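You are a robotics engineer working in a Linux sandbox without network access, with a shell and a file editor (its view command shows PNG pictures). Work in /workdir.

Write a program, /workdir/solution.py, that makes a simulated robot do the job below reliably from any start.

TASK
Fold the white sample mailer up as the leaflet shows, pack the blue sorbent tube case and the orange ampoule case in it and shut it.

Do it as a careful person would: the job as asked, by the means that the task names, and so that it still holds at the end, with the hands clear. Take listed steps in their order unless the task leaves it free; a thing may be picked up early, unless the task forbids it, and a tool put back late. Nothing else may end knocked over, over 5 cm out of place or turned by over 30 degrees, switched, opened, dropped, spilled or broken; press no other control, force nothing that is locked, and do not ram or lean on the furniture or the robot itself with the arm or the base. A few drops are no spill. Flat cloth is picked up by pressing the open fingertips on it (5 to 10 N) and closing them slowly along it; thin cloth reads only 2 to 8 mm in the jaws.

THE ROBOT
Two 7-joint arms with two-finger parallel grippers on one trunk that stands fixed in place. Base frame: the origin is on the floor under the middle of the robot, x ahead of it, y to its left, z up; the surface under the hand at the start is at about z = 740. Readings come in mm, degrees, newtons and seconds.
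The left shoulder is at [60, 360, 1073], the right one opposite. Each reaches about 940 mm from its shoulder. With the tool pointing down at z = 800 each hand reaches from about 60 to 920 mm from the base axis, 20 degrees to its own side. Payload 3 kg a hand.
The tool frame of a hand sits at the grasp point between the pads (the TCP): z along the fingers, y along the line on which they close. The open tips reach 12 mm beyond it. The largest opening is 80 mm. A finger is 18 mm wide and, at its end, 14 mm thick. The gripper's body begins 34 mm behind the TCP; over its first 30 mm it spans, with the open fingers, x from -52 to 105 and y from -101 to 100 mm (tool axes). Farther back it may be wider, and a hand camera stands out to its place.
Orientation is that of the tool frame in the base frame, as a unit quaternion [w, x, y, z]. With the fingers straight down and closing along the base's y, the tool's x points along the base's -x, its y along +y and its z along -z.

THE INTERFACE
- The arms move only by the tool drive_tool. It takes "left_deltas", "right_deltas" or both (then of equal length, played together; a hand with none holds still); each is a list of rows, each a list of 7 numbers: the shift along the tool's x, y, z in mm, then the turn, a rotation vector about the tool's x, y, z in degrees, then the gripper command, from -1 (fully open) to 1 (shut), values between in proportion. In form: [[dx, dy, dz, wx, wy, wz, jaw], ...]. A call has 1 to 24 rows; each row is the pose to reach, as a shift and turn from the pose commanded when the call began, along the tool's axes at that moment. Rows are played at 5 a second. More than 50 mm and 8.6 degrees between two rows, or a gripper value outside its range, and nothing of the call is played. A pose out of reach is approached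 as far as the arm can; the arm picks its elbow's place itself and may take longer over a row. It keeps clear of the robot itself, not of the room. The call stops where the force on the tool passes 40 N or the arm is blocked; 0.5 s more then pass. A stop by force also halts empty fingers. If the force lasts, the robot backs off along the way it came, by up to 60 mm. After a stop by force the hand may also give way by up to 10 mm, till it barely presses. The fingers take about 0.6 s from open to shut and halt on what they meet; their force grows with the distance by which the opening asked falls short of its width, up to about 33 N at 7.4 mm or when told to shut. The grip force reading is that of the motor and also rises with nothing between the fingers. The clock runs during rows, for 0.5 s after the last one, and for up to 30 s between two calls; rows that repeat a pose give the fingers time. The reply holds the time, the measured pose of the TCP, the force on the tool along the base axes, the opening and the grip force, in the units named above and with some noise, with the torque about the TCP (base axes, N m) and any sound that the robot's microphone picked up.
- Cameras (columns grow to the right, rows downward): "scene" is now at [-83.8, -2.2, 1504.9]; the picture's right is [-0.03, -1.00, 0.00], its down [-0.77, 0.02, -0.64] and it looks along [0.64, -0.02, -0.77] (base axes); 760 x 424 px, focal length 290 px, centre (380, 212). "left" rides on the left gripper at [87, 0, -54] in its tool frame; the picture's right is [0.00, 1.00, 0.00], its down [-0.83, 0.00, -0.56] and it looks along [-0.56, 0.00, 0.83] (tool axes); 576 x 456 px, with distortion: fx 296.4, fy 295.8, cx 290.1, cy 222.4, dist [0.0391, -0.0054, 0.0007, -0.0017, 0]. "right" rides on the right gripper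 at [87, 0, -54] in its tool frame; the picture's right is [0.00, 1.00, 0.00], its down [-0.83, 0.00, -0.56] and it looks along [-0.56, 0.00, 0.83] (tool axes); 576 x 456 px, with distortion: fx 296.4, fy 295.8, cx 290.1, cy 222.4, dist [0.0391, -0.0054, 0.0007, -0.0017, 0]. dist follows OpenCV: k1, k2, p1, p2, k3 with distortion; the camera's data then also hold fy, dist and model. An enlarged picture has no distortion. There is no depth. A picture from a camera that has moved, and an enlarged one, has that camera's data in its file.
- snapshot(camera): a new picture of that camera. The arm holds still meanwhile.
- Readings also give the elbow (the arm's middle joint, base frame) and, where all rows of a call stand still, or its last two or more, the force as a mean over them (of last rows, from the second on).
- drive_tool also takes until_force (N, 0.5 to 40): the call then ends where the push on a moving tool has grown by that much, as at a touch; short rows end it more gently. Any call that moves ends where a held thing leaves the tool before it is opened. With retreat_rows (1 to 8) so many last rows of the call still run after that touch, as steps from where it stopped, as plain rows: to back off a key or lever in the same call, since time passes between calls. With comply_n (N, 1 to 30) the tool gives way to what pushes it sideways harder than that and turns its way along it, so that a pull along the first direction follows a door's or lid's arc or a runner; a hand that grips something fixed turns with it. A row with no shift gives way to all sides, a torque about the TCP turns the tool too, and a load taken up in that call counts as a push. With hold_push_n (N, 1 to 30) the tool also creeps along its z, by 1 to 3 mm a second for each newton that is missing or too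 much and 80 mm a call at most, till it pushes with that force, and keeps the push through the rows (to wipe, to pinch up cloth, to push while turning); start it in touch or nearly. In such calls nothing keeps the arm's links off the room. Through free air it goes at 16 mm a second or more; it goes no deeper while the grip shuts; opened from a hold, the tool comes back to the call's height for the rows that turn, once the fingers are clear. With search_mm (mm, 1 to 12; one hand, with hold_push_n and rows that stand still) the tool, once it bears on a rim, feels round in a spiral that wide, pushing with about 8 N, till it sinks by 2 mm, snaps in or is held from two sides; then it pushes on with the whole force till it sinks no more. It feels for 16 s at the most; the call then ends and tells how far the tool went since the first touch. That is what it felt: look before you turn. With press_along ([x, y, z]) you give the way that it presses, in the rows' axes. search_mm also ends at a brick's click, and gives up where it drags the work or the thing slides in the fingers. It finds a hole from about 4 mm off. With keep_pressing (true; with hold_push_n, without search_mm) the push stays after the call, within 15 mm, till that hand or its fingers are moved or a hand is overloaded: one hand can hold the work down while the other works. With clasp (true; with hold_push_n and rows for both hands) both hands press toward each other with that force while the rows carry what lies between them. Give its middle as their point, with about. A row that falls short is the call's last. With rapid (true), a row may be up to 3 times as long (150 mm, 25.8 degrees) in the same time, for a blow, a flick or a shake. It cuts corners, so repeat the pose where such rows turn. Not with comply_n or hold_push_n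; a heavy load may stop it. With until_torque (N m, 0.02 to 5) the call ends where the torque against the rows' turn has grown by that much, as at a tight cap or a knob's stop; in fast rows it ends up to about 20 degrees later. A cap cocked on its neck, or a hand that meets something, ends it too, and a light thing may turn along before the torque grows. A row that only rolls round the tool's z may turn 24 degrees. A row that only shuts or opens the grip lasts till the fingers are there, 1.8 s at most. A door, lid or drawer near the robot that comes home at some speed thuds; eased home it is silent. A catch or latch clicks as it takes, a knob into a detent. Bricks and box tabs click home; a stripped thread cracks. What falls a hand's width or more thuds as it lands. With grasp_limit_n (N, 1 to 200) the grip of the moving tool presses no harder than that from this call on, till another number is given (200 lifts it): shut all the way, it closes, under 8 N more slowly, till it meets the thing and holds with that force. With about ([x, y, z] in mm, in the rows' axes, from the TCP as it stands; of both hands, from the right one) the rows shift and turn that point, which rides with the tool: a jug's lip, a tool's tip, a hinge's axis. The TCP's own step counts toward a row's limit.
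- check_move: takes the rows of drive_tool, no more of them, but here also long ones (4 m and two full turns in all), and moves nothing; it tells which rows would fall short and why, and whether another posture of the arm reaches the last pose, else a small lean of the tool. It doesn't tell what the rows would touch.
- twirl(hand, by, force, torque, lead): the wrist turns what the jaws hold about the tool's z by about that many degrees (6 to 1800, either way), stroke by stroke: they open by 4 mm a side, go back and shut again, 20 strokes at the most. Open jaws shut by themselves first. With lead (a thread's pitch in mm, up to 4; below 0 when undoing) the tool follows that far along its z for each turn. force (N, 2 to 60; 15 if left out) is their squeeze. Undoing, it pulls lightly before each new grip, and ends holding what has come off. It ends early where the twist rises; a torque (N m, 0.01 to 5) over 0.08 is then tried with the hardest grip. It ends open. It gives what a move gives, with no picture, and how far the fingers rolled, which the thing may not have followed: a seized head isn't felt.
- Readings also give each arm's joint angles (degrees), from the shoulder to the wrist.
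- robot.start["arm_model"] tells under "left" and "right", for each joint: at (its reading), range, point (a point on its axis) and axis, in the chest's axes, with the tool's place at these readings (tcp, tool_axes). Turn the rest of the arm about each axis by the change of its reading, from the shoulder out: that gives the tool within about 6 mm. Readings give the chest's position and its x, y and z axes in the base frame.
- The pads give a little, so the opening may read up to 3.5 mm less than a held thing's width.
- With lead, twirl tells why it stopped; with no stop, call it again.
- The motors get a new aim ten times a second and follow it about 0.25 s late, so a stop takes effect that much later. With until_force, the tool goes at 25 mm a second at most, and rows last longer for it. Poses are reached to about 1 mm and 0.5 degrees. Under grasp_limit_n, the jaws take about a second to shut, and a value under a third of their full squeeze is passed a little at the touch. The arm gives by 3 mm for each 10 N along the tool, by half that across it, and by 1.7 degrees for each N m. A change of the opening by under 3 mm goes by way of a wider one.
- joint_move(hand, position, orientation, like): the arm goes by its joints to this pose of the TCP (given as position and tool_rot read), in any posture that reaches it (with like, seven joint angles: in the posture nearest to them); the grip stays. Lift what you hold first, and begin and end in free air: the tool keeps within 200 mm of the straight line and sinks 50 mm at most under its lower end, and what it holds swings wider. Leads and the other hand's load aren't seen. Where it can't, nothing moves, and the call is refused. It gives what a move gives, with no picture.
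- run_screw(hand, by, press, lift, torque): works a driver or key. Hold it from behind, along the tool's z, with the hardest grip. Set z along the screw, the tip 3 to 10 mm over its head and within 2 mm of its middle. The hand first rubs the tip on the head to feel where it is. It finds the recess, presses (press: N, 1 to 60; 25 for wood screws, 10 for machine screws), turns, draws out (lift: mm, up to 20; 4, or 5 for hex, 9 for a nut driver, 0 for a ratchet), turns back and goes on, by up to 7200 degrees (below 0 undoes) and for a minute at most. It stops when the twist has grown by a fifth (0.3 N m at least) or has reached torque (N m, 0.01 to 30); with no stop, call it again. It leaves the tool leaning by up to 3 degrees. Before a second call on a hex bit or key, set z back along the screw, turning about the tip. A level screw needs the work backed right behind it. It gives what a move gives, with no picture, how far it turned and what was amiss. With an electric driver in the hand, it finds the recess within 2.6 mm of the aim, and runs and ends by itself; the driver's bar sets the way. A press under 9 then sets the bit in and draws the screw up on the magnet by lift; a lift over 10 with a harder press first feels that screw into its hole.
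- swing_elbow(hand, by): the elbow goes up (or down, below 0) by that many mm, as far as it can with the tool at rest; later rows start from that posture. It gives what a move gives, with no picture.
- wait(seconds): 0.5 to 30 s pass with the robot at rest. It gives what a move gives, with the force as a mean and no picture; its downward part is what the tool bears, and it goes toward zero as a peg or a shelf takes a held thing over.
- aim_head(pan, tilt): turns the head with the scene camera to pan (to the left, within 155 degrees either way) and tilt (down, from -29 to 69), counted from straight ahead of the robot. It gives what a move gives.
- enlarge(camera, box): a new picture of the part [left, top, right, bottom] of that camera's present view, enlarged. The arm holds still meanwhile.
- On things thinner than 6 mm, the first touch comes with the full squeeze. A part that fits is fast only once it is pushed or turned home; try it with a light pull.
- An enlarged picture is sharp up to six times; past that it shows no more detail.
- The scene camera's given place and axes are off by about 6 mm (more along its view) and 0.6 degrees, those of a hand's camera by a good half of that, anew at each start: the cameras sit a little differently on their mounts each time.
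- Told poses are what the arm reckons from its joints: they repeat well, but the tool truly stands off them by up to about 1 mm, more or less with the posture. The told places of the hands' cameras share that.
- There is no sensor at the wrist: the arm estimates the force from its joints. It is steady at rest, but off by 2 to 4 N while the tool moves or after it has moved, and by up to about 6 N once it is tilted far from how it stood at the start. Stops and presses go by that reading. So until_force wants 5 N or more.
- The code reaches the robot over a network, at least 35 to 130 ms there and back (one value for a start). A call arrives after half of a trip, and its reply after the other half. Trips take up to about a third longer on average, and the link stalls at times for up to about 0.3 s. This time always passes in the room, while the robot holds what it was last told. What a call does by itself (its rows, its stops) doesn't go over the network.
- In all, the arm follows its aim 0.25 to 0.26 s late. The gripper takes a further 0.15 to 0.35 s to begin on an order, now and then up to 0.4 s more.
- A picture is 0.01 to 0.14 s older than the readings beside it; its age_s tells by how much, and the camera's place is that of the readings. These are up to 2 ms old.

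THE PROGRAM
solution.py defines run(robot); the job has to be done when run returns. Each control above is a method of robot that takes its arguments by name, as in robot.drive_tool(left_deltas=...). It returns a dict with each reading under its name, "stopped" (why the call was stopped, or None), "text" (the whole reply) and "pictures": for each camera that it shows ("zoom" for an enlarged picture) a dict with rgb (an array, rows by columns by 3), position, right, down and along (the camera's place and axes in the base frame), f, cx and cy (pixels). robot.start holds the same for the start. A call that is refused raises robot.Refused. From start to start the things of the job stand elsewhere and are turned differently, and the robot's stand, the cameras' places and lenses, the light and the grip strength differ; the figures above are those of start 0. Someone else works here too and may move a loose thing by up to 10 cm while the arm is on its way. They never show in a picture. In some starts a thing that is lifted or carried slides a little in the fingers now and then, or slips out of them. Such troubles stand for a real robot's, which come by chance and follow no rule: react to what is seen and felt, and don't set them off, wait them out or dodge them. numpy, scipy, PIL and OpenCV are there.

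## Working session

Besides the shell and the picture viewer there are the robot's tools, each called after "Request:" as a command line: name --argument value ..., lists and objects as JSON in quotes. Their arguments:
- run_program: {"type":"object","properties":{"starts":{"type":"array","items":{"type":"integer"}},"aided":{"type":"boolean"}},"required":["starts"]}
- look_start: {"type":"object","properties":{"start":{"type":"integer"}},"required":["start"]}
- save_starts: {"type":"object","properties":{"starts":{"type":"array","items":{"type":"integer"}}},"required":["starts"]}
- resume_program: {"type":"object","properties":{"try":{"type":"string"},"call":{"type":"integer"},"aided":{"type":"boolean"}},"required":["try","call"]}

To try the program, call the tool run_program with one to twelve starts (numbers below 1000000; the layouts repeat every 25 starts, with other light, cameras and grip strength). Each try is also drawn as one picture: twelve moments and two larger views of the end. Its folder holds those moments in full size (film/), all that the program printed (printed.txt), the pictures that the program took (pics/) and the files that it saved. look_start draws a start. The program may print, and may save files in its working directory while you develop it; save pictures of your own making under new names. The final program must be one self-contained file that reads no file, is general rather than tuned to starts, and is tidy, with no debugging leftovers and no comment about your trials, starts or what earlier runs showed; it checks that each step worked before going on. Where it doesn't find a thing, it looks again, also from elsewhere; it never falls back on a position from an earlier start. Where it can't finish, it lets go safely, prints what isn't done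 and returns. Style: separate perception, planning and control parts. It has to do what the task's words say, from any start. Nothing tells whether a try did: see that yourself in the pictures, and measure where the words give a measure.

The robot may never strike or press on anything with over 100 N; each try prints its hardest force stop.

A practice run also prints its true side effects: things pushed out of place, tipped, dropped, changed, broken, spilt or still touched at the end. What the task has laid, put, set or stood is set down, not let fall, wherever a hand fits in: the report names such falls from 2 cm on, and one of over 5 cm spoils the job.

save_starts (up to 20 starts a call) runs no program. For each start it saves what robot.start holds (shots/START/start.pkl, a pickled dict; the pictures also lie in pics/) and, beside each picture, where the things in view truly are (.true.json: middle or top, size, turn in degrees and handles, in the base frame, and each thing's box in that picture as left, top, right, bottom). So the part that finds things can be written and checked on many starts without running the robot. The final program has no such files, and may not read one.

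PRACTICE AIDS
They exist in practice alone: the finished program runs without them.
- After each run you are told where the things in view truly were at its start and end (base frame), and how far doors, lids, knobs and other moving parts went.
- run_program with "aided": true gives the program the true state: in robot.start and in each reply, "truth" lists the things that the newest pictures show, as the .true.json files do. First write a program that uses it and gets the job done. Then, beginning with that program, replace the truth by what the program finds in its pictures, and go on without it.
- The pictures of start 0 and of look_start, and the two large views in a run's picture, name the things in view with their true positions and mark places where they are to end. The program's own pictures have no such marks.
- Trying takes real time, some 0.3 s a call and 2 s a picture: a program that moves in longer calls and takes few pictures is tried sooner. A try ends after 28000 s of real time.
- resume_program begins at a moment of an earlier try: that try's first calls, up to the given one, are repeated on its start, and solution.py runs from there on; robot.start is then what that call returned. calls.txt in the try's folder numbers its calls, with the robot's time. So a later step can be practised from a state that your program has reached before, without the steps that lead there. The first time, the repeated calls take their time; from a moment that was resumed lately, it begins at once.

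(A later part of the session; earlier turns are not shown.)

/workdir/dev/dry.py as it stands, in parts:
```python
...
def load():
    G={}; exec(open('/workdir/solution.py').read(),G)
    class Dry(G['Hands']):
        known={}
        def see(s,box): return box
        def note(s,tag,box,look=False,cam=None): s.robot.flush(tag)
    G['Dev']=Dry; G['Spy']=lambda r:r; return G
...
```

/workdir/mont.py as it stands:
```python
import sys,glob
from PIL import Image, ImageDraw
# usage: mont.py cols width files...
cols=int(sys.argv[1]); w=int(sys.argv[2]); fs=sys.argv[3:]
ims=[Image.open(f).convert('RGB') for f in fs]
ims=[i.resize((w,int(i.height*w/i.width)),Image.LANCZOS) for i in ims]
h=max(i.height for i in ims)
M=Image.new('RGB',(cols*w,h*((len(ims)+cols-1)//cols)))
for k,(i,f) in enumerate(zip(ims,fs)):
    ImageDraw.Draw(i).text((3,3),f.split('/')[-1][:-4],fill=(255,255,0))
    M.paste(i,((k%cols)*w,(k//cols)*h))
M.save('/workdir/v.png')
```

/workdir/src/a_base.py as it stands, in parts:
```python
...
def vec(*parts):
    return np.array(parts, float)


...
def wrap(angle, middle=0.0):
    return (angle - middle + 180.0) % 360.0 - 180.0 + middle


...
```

View /workdir/tops.png

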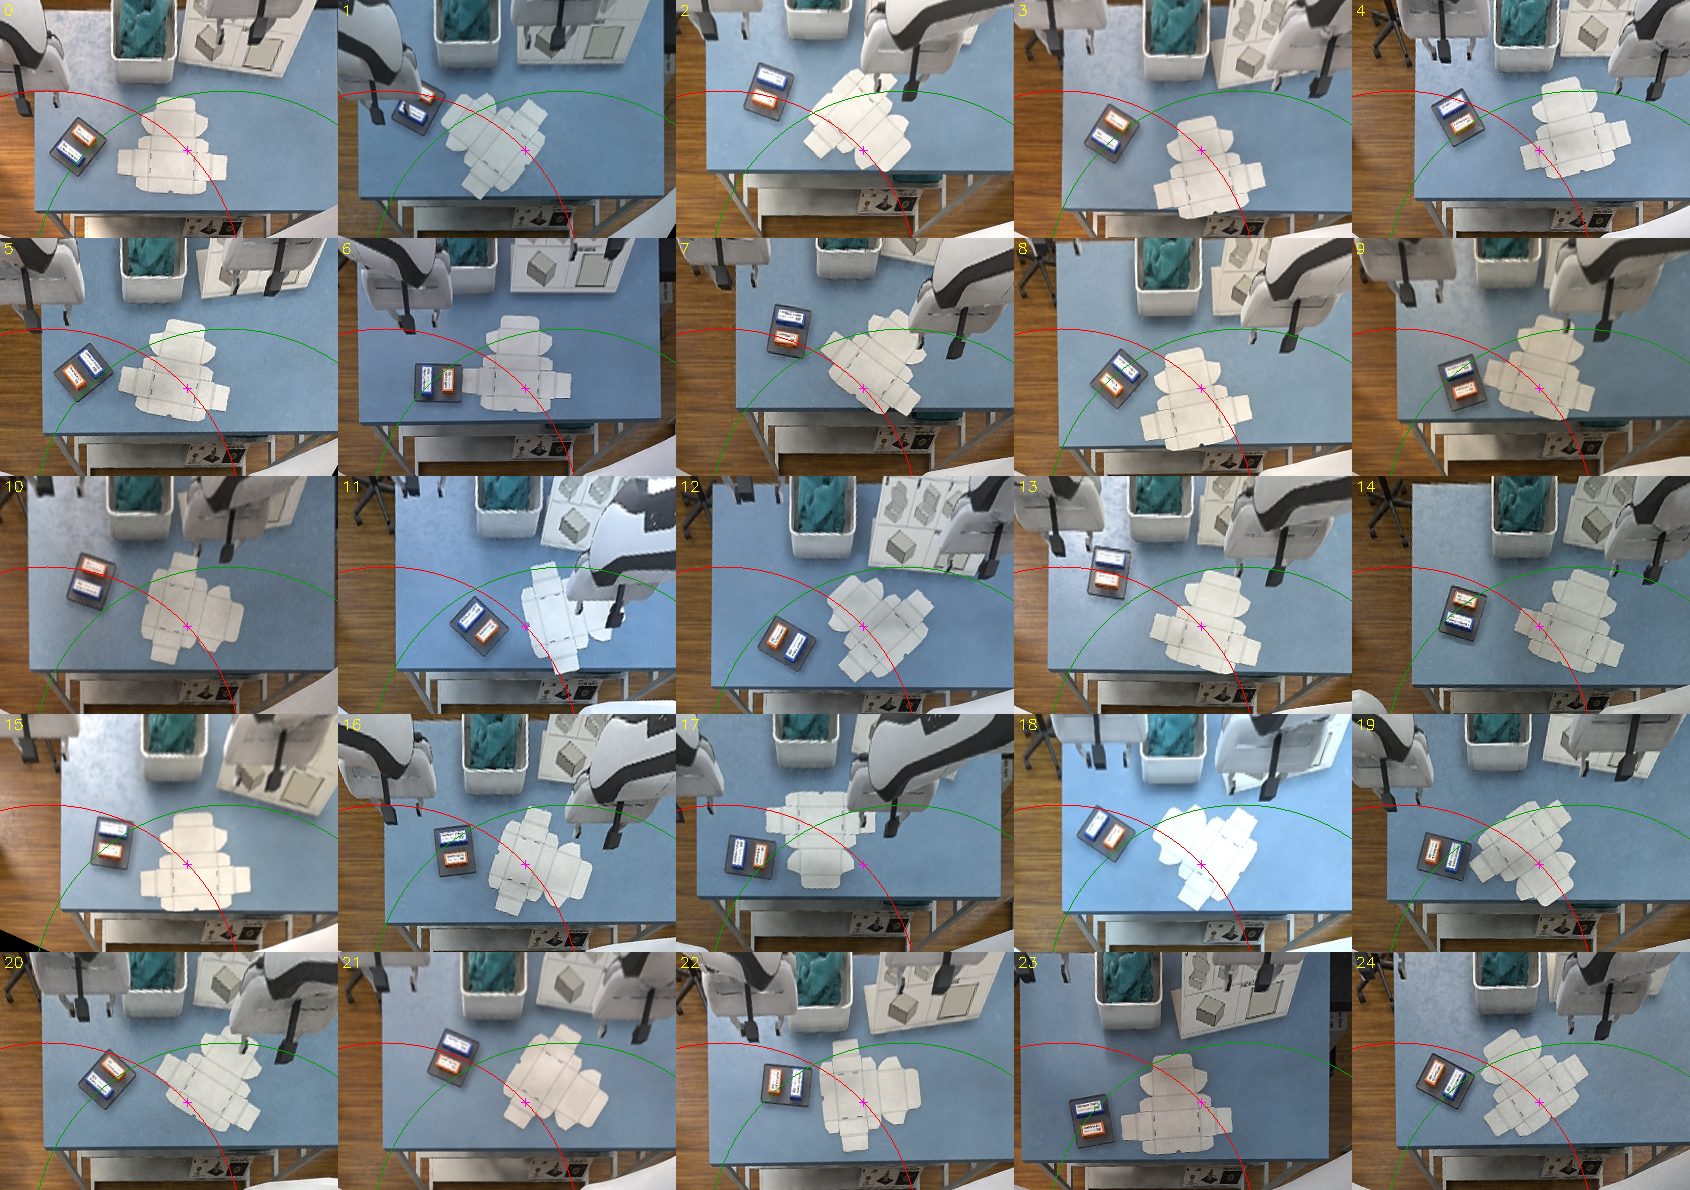

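```bash
cd /workdir/dev; cat > t2.py <<'E'
from pe import *
ims=[]
for f in sorted(glob.glob('/workdir/runs/*/data.pkl')):
    d=pickle.load(open(f,'rb')); ims.append(d['over']['pic']['rgb']); print(f,ims[-1].shape,d['over']['pic']['f'],d['zoom']['pic']['rgb'].shape,d['zoom']['pic']['f'])
h=min(i.shape[0] for i in ims); w=min(i.shape[1] for i in ims)
ims=[i[:h,:w] for i in ims]
Image.fromarray(np.vstack([np.hstack(ims[k:k+2]) for k in(0,2,4)])).save('/workdir/v.png')
SH={'left': vec(60, 360, 1073), 'right': vec(60, -360, 1073)}
def unit(v): return v/np.linalg.norm(v,axis=-1,keepdims=True)
def dot(a,b): return np.sum(a*b,-1,keepdims=True)
def posture(hand,p,R,damp=0.3):
    z=R[...,2]; out=unit((p-SH[hand])*(1,1,0))
    for _ in range(4):
        out=unit(out-z*dot(out,z)); w=p-207*z-88*out-SH[hand]; span=np.linalg.norm(w,axis=-1,keepdims=True); ah=w/span; up=unit(Z-ah*ah[...,2:])
        dip=np.arccos(np.clip((392.8**2+span**2-326.6**2)/(2*392.8*span),-1,1))+np.radians(12.1)
        f=ah*np.cos(dip)-up*np.sin(dip); ac=f-z*dot(f,z); old=out
        out=ac*np.sign(dot(ac,out))+damp*out
    out=old
    bend=np.degrees(np.arctan2(dot(f,out),dot(f,z)))
    q7=np.degrees(np.arctan2(dot(out,R[...,1]),-dot(out,R[...,0])))*(1 if hand=='right' else -1)
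    return span[...,0],bend[...,0],wrap(q7[...,0],-45),np.degrees(np.arccos(dot(f,z)))[...,0]
for run in('032','038','039','040','041','042'):
    L=pickle.load(open(glob.glob(f'/workdir/runs/{run}*/log.pkl')[0],'rb'))
    for h in('left','right'):
        last=None
        for r in L:
            w,x,y,z=r[h+'_tool_rot']; R=Rotation.from_quat([x,y,z,w]).as_matrix(); p=np.array(r[h+'_position']); q=np.array(r[h+'_joint angles'])
            if last is not None and np.abs(q-last).max()<12: continue
            last=q; s,b,q7,ang=posture(h,p,R)
            if abs(b-q[5])>10 or abs(wrap(q7-q[6]))>15 or q[5]<12 or s>690: print(run,h[0],r['n'],np.round(q).astype(int),'span %.0f bend %.0f q7 %.0f ang %.0f'%(s,b,q7,ang))
E
python3 t2.py
```

```text
/workdir/runs/043_start11/data.pkl (424, 760, 3) 572.8 (424, 760, 3) 1170.5
/workdir/runs/043_start17/data.pkl (424, 760, 3) 575.2 (424, 760, 3) 1248.4
/workdir/runs/044_start18/data.pkl (424, 760, 3) 574.7 (424, 760, 3) 1189.2
/workdir/runs/044_start26/data.pkl (424, 760, 3) 574.8 (424, 760, 3) 1137.4
/workdir/runs/044_start31/data.pkl (424, 760, 3) 574.3 (424, 760, 3) 1210.1
/workdir/runs/044_start40/data.pkl (424, 760, 3) 573.8 (424, 760, 3) 1081.7
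032 l 3 [ 10  49  28  91  -2  38 -74] span 613 bend 42 q7 -91 ang 42
032 l 26 [ 69  40 -18 119 -14   7  56] span 515 bend 14 q7 82 ang 14
032 l 40 [ 42 -36 -36 152 -23  61  23] span 333 bend 57 q7 4 ang 57
032 l 66 [ 67  46 -31 118   5  -9  45] span 559 bend -20 q7 -25 ang 21
032 l 68 [ 62  54 -23  88   6  30  55] span 624 bend 33 q7 73 ang 33
032 l 71 [ 57  48 -18 104   5   7  42] span 574 bend 12 q7 76 ang 12
032 r 15 [-53  41  30 124  53  49  31] span 484 bend 63 q7 23 ang 63
032 r 19 [-53  28  35 130  58  51  36] span 456 bend 64 q7 31 ang 64
032 r 23 [-52  34  32 128  56  50  34] span 467 bend 64 q7 27 ang 64
032 r 46 [ -3  24  14 140 -29  13 -53] span 393 bend 11 q7 -70 ang 11
032 r 48 [-43  34  43 143 -17   8 -80] span 411 bend 21 q7 -138 ang 21
032 r 80 [-57  27  59 145 -12  16 -82] span 390 bend 25 q7 -125 ang 25
032 r 82 [-41  27  38 146  -6  14   1] span 386 bend 21 q7 -36 ang 21
032 r 87 [-44  23  44 137  -2  26  -1] span 421 bend 30 q7 -23 ang 30
032 r 89 [-45  49  34 108  31  51  48] span 559 bend 65 q7 34 ang 65
032 r 91 [-47  45  40 122  37  40  44] span 502 bend 59 q7 29 ang 59
032 r 96 [  3  33 -14 139 -36 -32  30] span 394 bend -30 q7 15 ang 30
032 r 98 [ 10  30  -6 131 -39   1  54] span 469 bend -5 q7 -32 ang 9
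032 r 101 [ -5  32   0 134 -44 -14  40] span 421 bend -14 q7 26 ang 14
032 r 104 [-62  51  41 114  16  49  51] span 536 bend 63 q7 30 ang 63
032 r 112 [-75  57  62 125  -6  41 -15] span 494 bend 60 q7 -55 ang 60
032 r 114 [-66  45  61 130  -8  33  -4] span 468 bend 47 q7 -44 ang 47
032 r 116 [-52  37  54 131 -12  27   6] span 458 bend 35 q7 -32 ang 35
032 r 121 [-20  34  26 126 -34  26  33] span 458 bend 21 q7 9 ang 21
038 l 3 [ 69  42 -18 119 -14   6  57] span 519 bend 14 q7 83 ang 14
038 l 12 [ 42 -36 -36 152 -24  61  24] span 332 bend 57 q7 5 ang 57
038 l 19 [ 74  68 -38  65  39  58 -55] span 676 bend 51 q7 -38 ang 51
038 l 21 [ 68  49 -26  99  63  33 -90] span 572 bend 21 q7 -75 ang 21
038 l 57 [ 82  50 -41 107  70  41  -3] span 534 bend 22 q7 19 ang 22
038 l 58 [ 76  58 -41  91  66  46   3] span 595 bend 29 q7 24 ang 29
038 l 62 [ 80  40 -52 111  61  50  -7] span 519 bend 33 q7 15 ang 33
038 l 64 [ 58  54 -35 100 117  57  42] span 660 bend -45 q7 -150 ang 45
038 l 71 [ 64  35 -42 118 101  62  46] span 508 bend 45 q7 44 ang 45
038 l 72 [ 76  42 -33 117  64   0  -9] span 532 bend -16 q7 -29 ang 18
038 l 73 [ 74  59 -36  98  59   8   2] span 647 bend -19 q7 -52 ang 24
038 l 75 [ 74  62 -39  84  32  35  40] span 629 bend 33 q7 72 ang 33
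038 l 78 [ 68  53 -29  99  38  14  18] span 579 bend 13 q7 69 ang 13
038 l 81 [ 74  56 -37  93  30  28  29] span 603 bend 28 q7 65 ang 28
038 l 86 [ 82  35 -44 120  27  21  22] span 498 bend 22 q7 62 ang 22
038 l 87 [ 50  46 -31 111  99  61  39] span 536 bend 44 q7 39 ang 44
038 l 93 [ 56  41 -30 107  96  54  51] span 552 bend 40 q7 52 ang 40
038 l 95 [ 58  42 -32 107  97  56 -39] span 552 bend 40 q7 -39 ang 40
038 l 97 [ 67  45 -37 100  83  49 -20] span 572 bend 32 q7 -13 ang 32
038 l 99 [ 72  52 -40  92  71  49  -3] span 597 bend 31 q7 12 ang 31
038 l 119 [ 44 -37 -38 152 -25  61  25] span 331 bend 56 q7 5 ang 56
038 r 3 [-20  38  36 125  22  14  89] span 492 bend 27 q7 63 ang 27
038 r 40 [-41  27  34 146   2 -19 -17] span 384 bend -22 q7 22 ang 22
038 r 41 [-20  38  23 134  12 -21 -18] span 434 bend -22 q7 18 ang 22
038 r 43 [ 14  31  -8 131 -26   1  43] span 484 bend -4 q7 -37 ang 10
038 r 46 [-11  33   8 134 -31  -9  27] span 437 bend -11 q7 33 ang 12
038 r 49 [-40  23  46 141  11  20 -98] span 408 bend 28 q7 -122 ang 28
039 r 3 [-34  31  38 139   6  14 -96] span 424 bend 24 q7 -129 ang 24
040 l 73 [   4   48   22   96   80   51 -134] span 594 bend 62 q7 -134 ang 62
040 l 79 [ 97  60 -56 104  52  29  20] span 558 bend 25 q7 81 ang 25
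040 r 1 [-34  31  38 139   6  14 -96] span 423 bend 24 q7 -129 ang 24
040 r 6 [ -54   20   45  132   10   36 -109] span 447 bend 41 q7 -124 ang 41
040 r 22 [-45  35  34 120  37  50 -44] span 504 bend 61 q7 -54 ang 61
040 r 42 [ -42   60   35   83   37   75 -123] span 643 bend 89 q7 -133 ang 89
040 r 43 [ -44   52   38  101   42   65 -128] span 584 bend 82 q7 -139 ang 82
040 r 58 [-28  18  31 141 -36  16  35] span 385 bend 13 q7 13 ang 13
040 r 59 [-20  26  22 138 -49  12  45] span 394 bend 6 q7 16 ang 6
040 r 77 [-30  17  34 141 -34  17  33] span 384 bend 14 q7 12 ang 14
040 r 78 [-46  15  38 139 -22  21  10] span 400 bend 19 q7 -7 ang 19
040 r 84 [-36  28  53 104 -18  63 -67] span 564 bend 61 q7 -83 ang 61
040 r 88 [-28  41  47  93 -26  64 -65] span 602 bend 60 q7 -84 ang 60
040 r 92 [-21  53  41  80 -30  63 -66] span 642 bend 58 q7 -85 ang 58
040 r 96 [-20  46  29 105 -50  20 -47] span 545 bend 12 q7 -84 ang 12
040 r 99 [-26  43  41  99 -36  41 -60] span 575 bend 35 q7 -85 ang 35
040 r 103 [-55 -31  35 149  20  59 -34] span 350 bend 56 q7 -18 ang 56
041 l 1 [ 92  54 -46 116  63  15   3] span 513 bend 16 q7 95 ang 16
041 l 7 [ 71  50 -58 124  65  45  21] span 450 bend 23 q7 63 ang 23
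041 l 11 [ 74  50 -38  91  33  46 -65] span 605 bend 41 q7 -42 ang 41
041 l 17 [ 71  51 -63 111  56  56  32] span 520 bend 39 q7 66 ang 39
041 l 22 [ 74  50 -38  91  33  46 -65] span 605 bend 41 q7 -42 ang 41
041 r 1 [-55 -31  35 149  20  59 -34] span 350 bend 56 q7 -18 ang 56
041 r 32 [-11  50  45  80 -37  65 -50] span 639 bend 58 q7 -69 ang 58
041 r 35 [-16  45  47  97 -39  55 -44] span 582 bend 47 q7 -67 ang 47
041 r 37 [-23  34  53 113 -38  49 -40] span 518 bend 41 q7 -63 ang 41
042 l 26 [ 41 -36 -35 152 -22  61  24] span 333 bend 57 q7 6 ang 57
042 r 1 [ -54   33   58  127   22   37 -109] span 481 bend 52 q7 -130 ang 52
042 r 2 [-40  72  45  81  42  76 -51] span 648 bend 98 q7 -61 ang 98
042 r 6 [-41  58  51  98  32  64 -84] span 600 bend 87 q7 -99 ang 87
```

View /workdir/v.png

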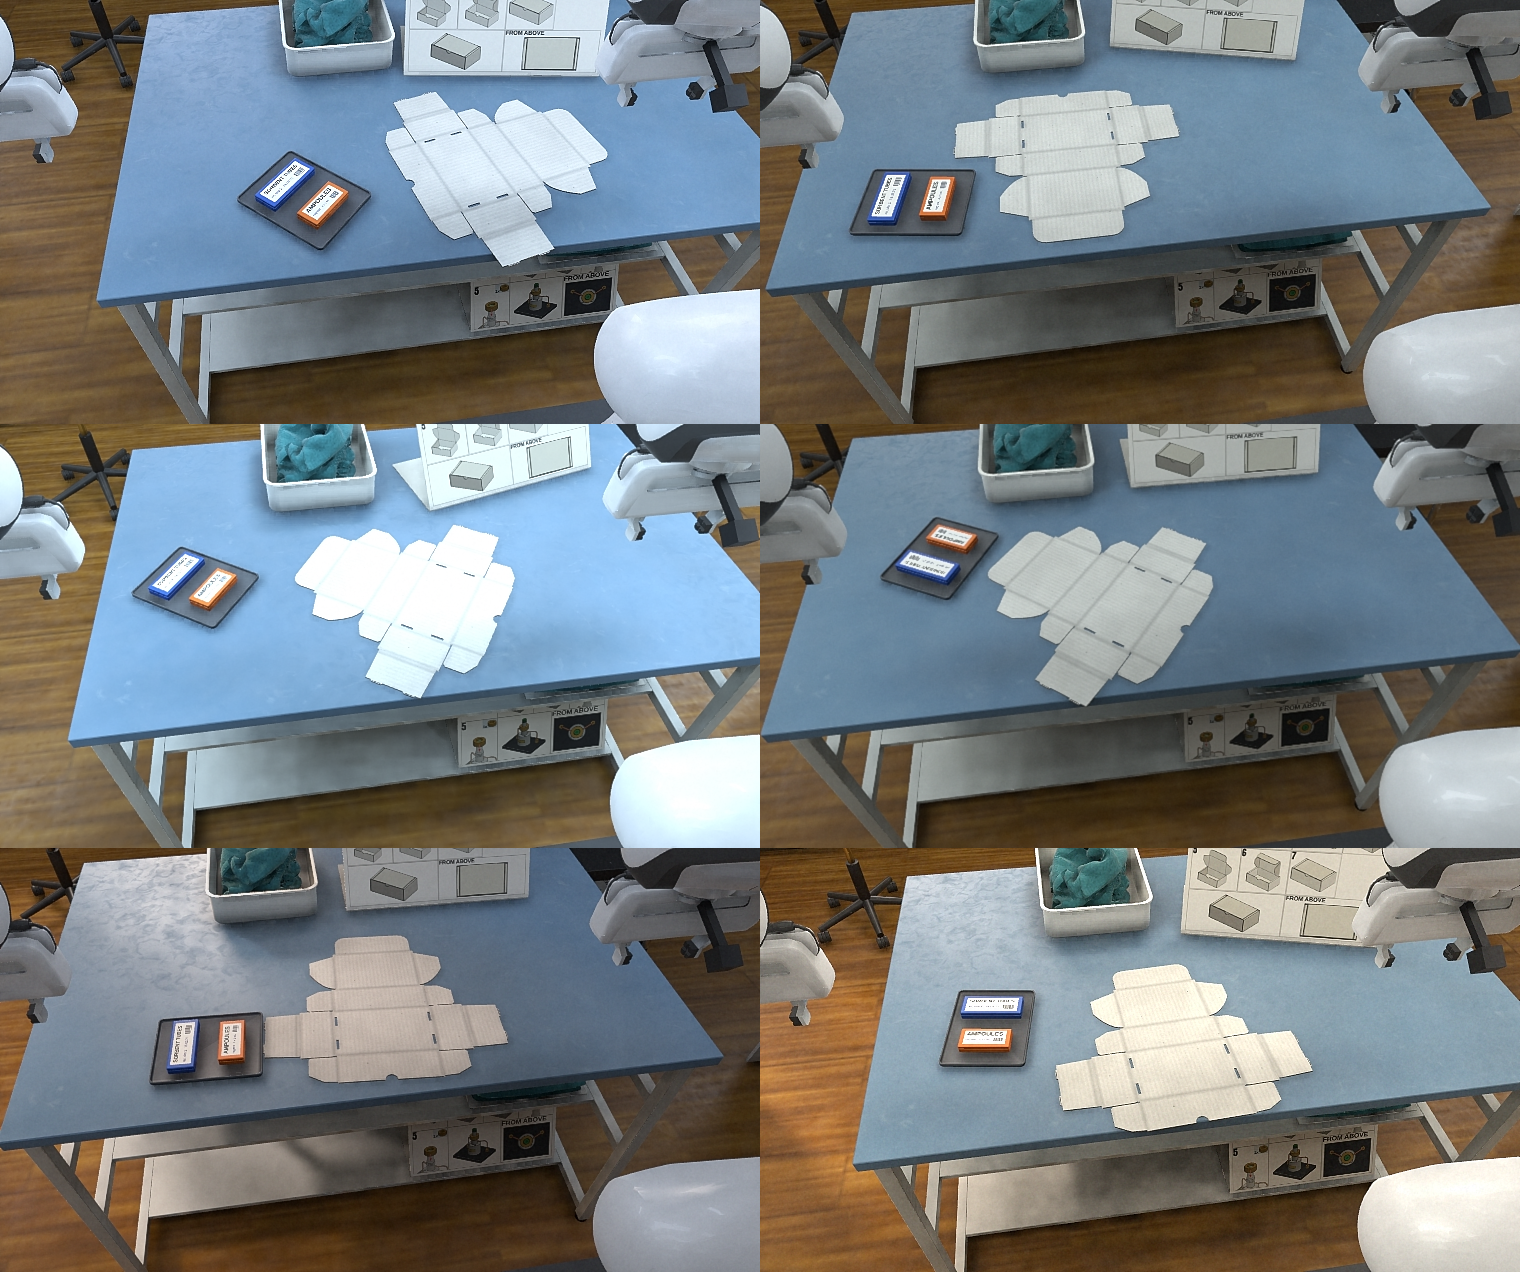

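```bash
cd /workdir; for r in runs/02[4-9]* runs/03[0-7]*; do grep -H -E "^\[[0-9]+\] (down|push|lift|lean) " $r/printed.txt | sed 's/runs.//; s/_start0.printed.txt//' | cut -c1-150; done | head -60; grep -n "walk_under(hands" runs/02[4-9]*/solution.py runs/03[0-2]*/solution.py | grep -v def | cut -c1-120; diff <(sed -n '/^def job/,$p' runs/032*/solution.py) /dev/null | head -40
```

```text
027:[11] down t=25 l:e[ 0.2 -0.   0.9] F[-0.6  0.  -0.1] g40.0 r:e[-0.6  0.8  8.6] F[ 5.6 -0.1 20.3] g80.0
027:[12] push t=27 l:e[ 0.2 -2.4  0.1] F[ 0.2 -6.3  1.5] g40.0 r:e[-0.6  0.8  8.6] F[ 5.6  0.1 19.6] g80.0
027:[13] lift t=28 l:e[ 0.2 -2.3 -0.8] F[-1.  -6.8 -1.5] g39.9 r:e[-0.7  0.8  8.6] F[ 5.4  0.8 20.6] g80.0
027:[14] lean t=30 l:e[-0.8 -3.3 -0.8] F[-1.6 -8.2 -0.6] g40.0 r:e[-1.2  1.5  8.5] F[ 3.7  3.5 20.4] g80.0
027:[31] down t=64 l:e[ 1.5 -0.7  8.8] F[-2.2  2.2 14.3] g80.0 r:e[-0.4 -0.8  0.1] F[-0.8 -0.2  1.3] g40.0
027:[32] push t=65 l:e[ 1.5 -0.8  8.8] F[-1.3  2.1 14.6] g80.0 r:e[-0.4 -1.8  0.7] F[ 0.9 -2.8  1.9] g40.1
027:[33] lift t=67 l:e[ 1.5 -0.8  8.8] F[-2.1  3.1 14.3] g80.0 r:e[-0.8 -1.4  0.9] F[ 0.2 -1.9  0.2] g40.1
027:[34] lean t=69 l:e[ 1.8 -0.3  8.8] F[-2.7  4.  14.2] g80.0 r:e[-0.5 -1.8  0.7] F[ 1.8 -5.9 -0.5] g40.0
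028:[11] down t=26 l:e[0.7 0.2 0.2] F[-0.7 -1.9  0.3] g40.0 r:e[0.1 0.5 8.5] F[ 5.5  1.  20. ] g80.0
028:[12] push t=27 l:e[ 0.3 -2.6  0.5] F[ 2.4 -6.8  2. ] g40.3 r:e[0.1 0.5 8.5] F[ 5.4  1.4 19.4] g80.0
028:[13] lift t=29 l:e[ 0.2 -2.7 -0.3] F[-1.3 -4.7 -1.2] g39.8 r:e[-0.2  0.6  8.5] F[ 5.   1.5 20.1] g80.0
028:[14] lean t=31 l:e[-0.5 -3.6 -0.1] F[ -0.2 -10.3  -2.2] g39.9 r:e[-0.4  1.1  8.5] F[ 4.3  4.9 19.8] g80.0
029:[9] down t=70 l:e[ 2.  -0.1  8.9] F[-4.   1.  13.9] g80.0 r:e[ 0.3 -1.   0.5] F[-0.8 -0.6  0.1] g40.0
029:[10] push t=72 l:e[ 2.  -0.1  8.9] F[-3.4  0.8 14. ] g80.0 r:e[ 0.2 -1.9  0.7] F[ 1.6 -2.7 -1.9] g40.1
029:[11] lift t=73 l:e[ 2.1 -0.1  8.9] F[-3.1  0.1 13.3] g80.0 r:e[ 0.2 -1.8  1.2] F[-0.  -1.6  1.4] g40.1
030:[9] down t=70 l:e[ 1.5 -0.2 11.8] F[-7.1  1.1 20.1] g80.0 r:e[-0.1 -0.5  0.1] F[-0.6  0.2  0. ] g40.0
030:[10] push t=72 l:e[ 1.6 -0.3 11.8] F[-6.4  0.9 19.9] g80.0 r:e[-0.1 -2.6  0.5] F[-1.1 -3.9 -1. ] g39.9
030:[11] lift t=74 l:e[ 2.1 -0.2 11.7] F[-6.3  1.7 19.1] g80.0 r:e[ 0.5 -2.3  1.3] F[ 1.7 -5.1 -1. ] g40.1
030:[16] lean t=77 l:e[ 2.6  0.9 11.5] F[-5.6  5.9 21.2] g80.0 r:e[ 0.9 -1.9  2.3] F[ 1.6 -7.2 -0.1] g40.1
032:[9] down t=70 l:e[ 2.4 -0.2 11.8] F[-5.1  0.5 20. ] g80.0 r:e[-0.  -0.6  0.6] F[-0.5  0.1  0.3] g40.0
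032:[10] push t=72 l:e[ 2.4 -0.3 11.8] F[-4.2  0.6 19.6] g80.0 r:e[-0.1 -2.7  0.8] F[-0.9 -3.  -1.9] g39.9
032:[11] lift t=74 l:e[ 2.5 -0.2 11.8] F[-4.   0.6 18.4] g80.0 r:e[ 0.3 -2.4  0.7] F[ 1.4 -5.4  0.8] g40.0
032:[14] lean t=77 l:e[ 2.9  0.9 12. ] F[-3.3  3.7 20.2] g80.0 r:e[ 0.7 -2.1  1.9] F[ 0.7 -7.1 -1.9] g40.1
032:[108] down t=271 l:e[-0.3  0.8  1.2] F[-1.3  0.4  3.9] g2.8 r:e[ 1.5  0.5 -0.4] F[-0.1  2.9 -2.5] g0.0
032:[121] down t=287 l:e[-0.6 -0.   1. ] F[-2.7 -1.1  4.3] g2.8 r:e[ 0.4  0.6 -0.4] F[-0.1  0.8  1.1] g47.3
034:[88] down t=301 l:e[ 0.7 -0.1  1.8] F[-3.1 -1.   4.3] g2.8 r:e[ 1.2 -1.1 -0.5] F[ 1.8  0.7 -4. ] g0.0
034:[101] down t=316 l:e[1.  0.2 2.4] F[1.2 1.9 4.6] g2.8 r:e[ 0.7 -1.  -0.6] F[0.5 1.1 1. ] g44.0
035:[91] down t=298 l:e[ 0.2 -0.5 -0.3] F[-2.1  1.7  0.4] g0.0 r:e[ 1.5 -0.9  1.4] F[0.6 0.6 4.3] g2.8
035:[104] down t=314 l:e[ 0.5 -0.7 -0.3] F[ 0.1 -1.2  0.5] g44.3 r:e[ 1.1 -1.2  1.3] F[ 0.7 -0.2  6.2] g2.8
runs/026_start0/solution.py:252:    start = walk_under(hands, 'left', box, 58.5, 3)
runs/026_start0/solution.py:278:    start = walk_under(hands, 'right', back, 215.5, 1.5)
runs/027_start0/solution.py:252:    start = walk_under(hands, 'left', box, 58.5, 3)
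runs/027_start0/solution.py:278:    start = walk_under(hands, 'right', back, 215.5, 1.5)
runs/028_start0/solution.py:254:    start = walk_under(hands, 'left', box, 58.5, 3)
runs/029_start0/solution.py:255:    start = walk_under(hands, 'left', box, 58.5, 3)
runs/029_start0/solution.py:300:    start = walk_under(hands, 'right', back, 215.5, 1.5)
runs/030_start0/solution.py:257:    start = walk_under(hands, 'left', box, 58.5, 3)
runs/030_start0/solution.py:302:    start = walk_under(hands, 'right', back, 215.5, 2.0)
runs/031_start0/solution.py:262:    start = walk_under(hands, 'left', box, 58.5, 3)
runs/031_start0/solution.py:294:    start = walk_under(hands, 'right', back, 215.5, 2.0)
runs/032_start0/solution.py:264:    start = walk_under(hands, 'left', box, 58.5, 3)
runs/032_start0/solution.py:296:    start = walk_under(hands, 'right', back, 215.5, 2.0)
1,24d0
< def job(H):
<     H.at['left'].gap=40
<     H.B=B=H.see(Frame(620,-160,-193))
<     raise_back(H,B)
<     H.rest('left'); H.rest('right')
<     B=H.see(B)
<     H.B=S=Frame(590,-200,-90)
<     carry(H,'right',B,S)
<     H.note('carried',S,True)
<     H.robot.B=S; H.robot.ang=dict(F=85,B=83)
<     fold_front_ear(H,'left',S)
<     H.robot.ang=dict(F=85,B=83,lfe=90)
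<     fold_back_ear(H,'left',S,83)
<     H.robot.ang=dict(F=85,B=83,lfe=90,lbe=90)
<     hold_front(H,'left',S)
<     let_go(H,'right')
<     H.note('changed',S,True)
<     fold_front_ear(H,'right',S)
<     H.robot.ang=dict(F=85,B=83,lfe=90,lbe=90,rfe=90)
<     fold_back_ear(H,'right',S,83)
<     H.robot.ang=dict(F=85,B=83,lfe=90,lbe=90,rfe=90,rbe=90); H.robot.skip=('ro','rt','ri','rfe','rbe')
<     fold_side(H,'right',S)
<     H.rest('right')
<     H.note('end',S,True)
```

```bash
cd /workdir; python3 - <<'E'
import json,glob,numpy as np
from PIL import Image
print(glob.glob('pics/*')[:20])
for r in ('038','040','041'):
    s=open(glob.glob(f'runs/{r}*/solution.py')[0]).read(); print(r,s[s.index('def job'):])
E
ls runs/00[3-5]*/pics | head -30
```

```text
[]
038 def job(H):
    H.at['left'].gap=60; H.at['right'].gap=40
    H.B=B=H.see(Frame(620,-160,-193))
    H.at['left']=H.at['left'].shifted(-Z*8.6)
    crease_back(H,B)
    H.rest('left'); H.rest('right')
    B=H.see(B)
    H.B=S=Frame(600,-200,-90)
    carry(H,'left',B,S)
    H.note('carried',S,True)
    A=H.robot.ang=dict(F=88,B=89,rbe=-22,lbe=-22); H.robot.B=S
    fold_front_ear(H,'right',S); A['rfe']=90
    fold_back_ear(H,'right',S); A['rbe']=90
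    hold_front(H,'right',S)
    let_go(H,'left')
    H.note('changed',S,True)
    fold_front_ear(H,'left',S); A['lfe']=90
    fold_back_ear(H,'left',S); A['lbe']=90
    H.robot.skip=('lo','lt','li','lfe','lbe')
    right_back_wall(H,'left',S)
    fold_side(H,'left',S)
    H.rest('left')
    H.note('end',S,True)

040 def job(H):
    H.B=S=Frame(600,-200,-90)
    H.at['right']=wall_pose(S.moved(z=-2),'right',0)
    H.at['left']=astride_pose(S,'left',9,8,0,94.8).opened(34).shifted(Z*20)
    A=H.robot.ang=dict(F=88,B=86,rbe=87,lbe=90,rfe=87,lfe=90,lo=90,lt=90,li=90); H.robot.B=S
    H.move('left',H.at['left'].shifted(Z*60),step=15)
    stand_off(H,'left',S)
    let_go(H,'right')
    stand_off(H,'right',S)
    hold_front(H,'left',S)
    H.note('changed',S,True)
    H.robot.skip=('ro','rt','ri','rfe','rbe')
    fold_side(H,'right',S); A.update(ro=90,rt=90,ri=90); H.robot.skip=('rw',)
    fold_wing(H,'right',S); A['rw']=95; H.robot.skip=()
    let_go(H,'left')
    stand_off(H,'left',S)
    hold_flank(H,'right',S); H.robot.skip=('lw',)
    H.note('changed',S,True)
    fold_wing(H,'left',S); A['lw']=95; H.robot.skip=()
    let_go(H,'right')
    stand_off(H,'right',S)
    hold_flank(H,'left',S); 
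    H.note('changed',S,True)
    H.robot.skip=('L','T','lw','rw')
    open_lid(H,S)
    H.rest('right')
    H.note('end',S,True)

041 def job(H):
    H.B=S=Frame(600,-200,-90)
    H.at['left']=flank_pose(S.moved(z=-2),'left',0)
    A=H.robot.ang=dict(F=88,B=88,rbe=90,lbe=90,rfe=90,lfe=90,lo=90,lt=90,li=90,ro=90,rt=90,ri=90,lw=99,rw=99,L=-68,T=69)
    H.B=P=Frame(590,-110,-90); H.robot.B=None; H.robot.ang=None
    carry_by_flank(H,S,P); H.robot.B=P; H.robot.ang=A
    let_go(H,'left')
    H.note('carried',P,True)
    pack(H,P,Frame(584,268,52),46,2.8)
    pack(H,P,Frame(650,215,52),44,18.8)
    H.note('packed',P,True)
    press_flank(H,P)
    H.note('press',P,True); H.robot.skip=('L','T','lw','rw')
    shut_lid(H,P)
    H.move('left',H.at['left'].backed(30),step=8)
    H.rest('right'); H.rest('left'); H.wait(10)
    H.note('end',P,True)

runs/003_start0/pics:
000_left.json
000_left.png
000_right.json
000_right.png
000_scene.json
000_scene.png
002_zoom.json
002_zoom.png
003_zoom.json
003_zoom.png
004_zoom.json
004_zoom.png
005_zoom.json
005_zoom.png
006_zoom.json
006_zoom.png
007_zoom.json
007_zoom.png
011_right.json
011_right.png
012_zoom.json
012_zoom.png

runs/004_start0/pics:
000_left.json
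000_left.png
000_right.json
000_right.png
000_scene.json
```

```bash
cd /workdir; python3 mont.py 3 500 runs/003_start0/pics/00[2-7]_zoom.png
```

```text
(no output)
```

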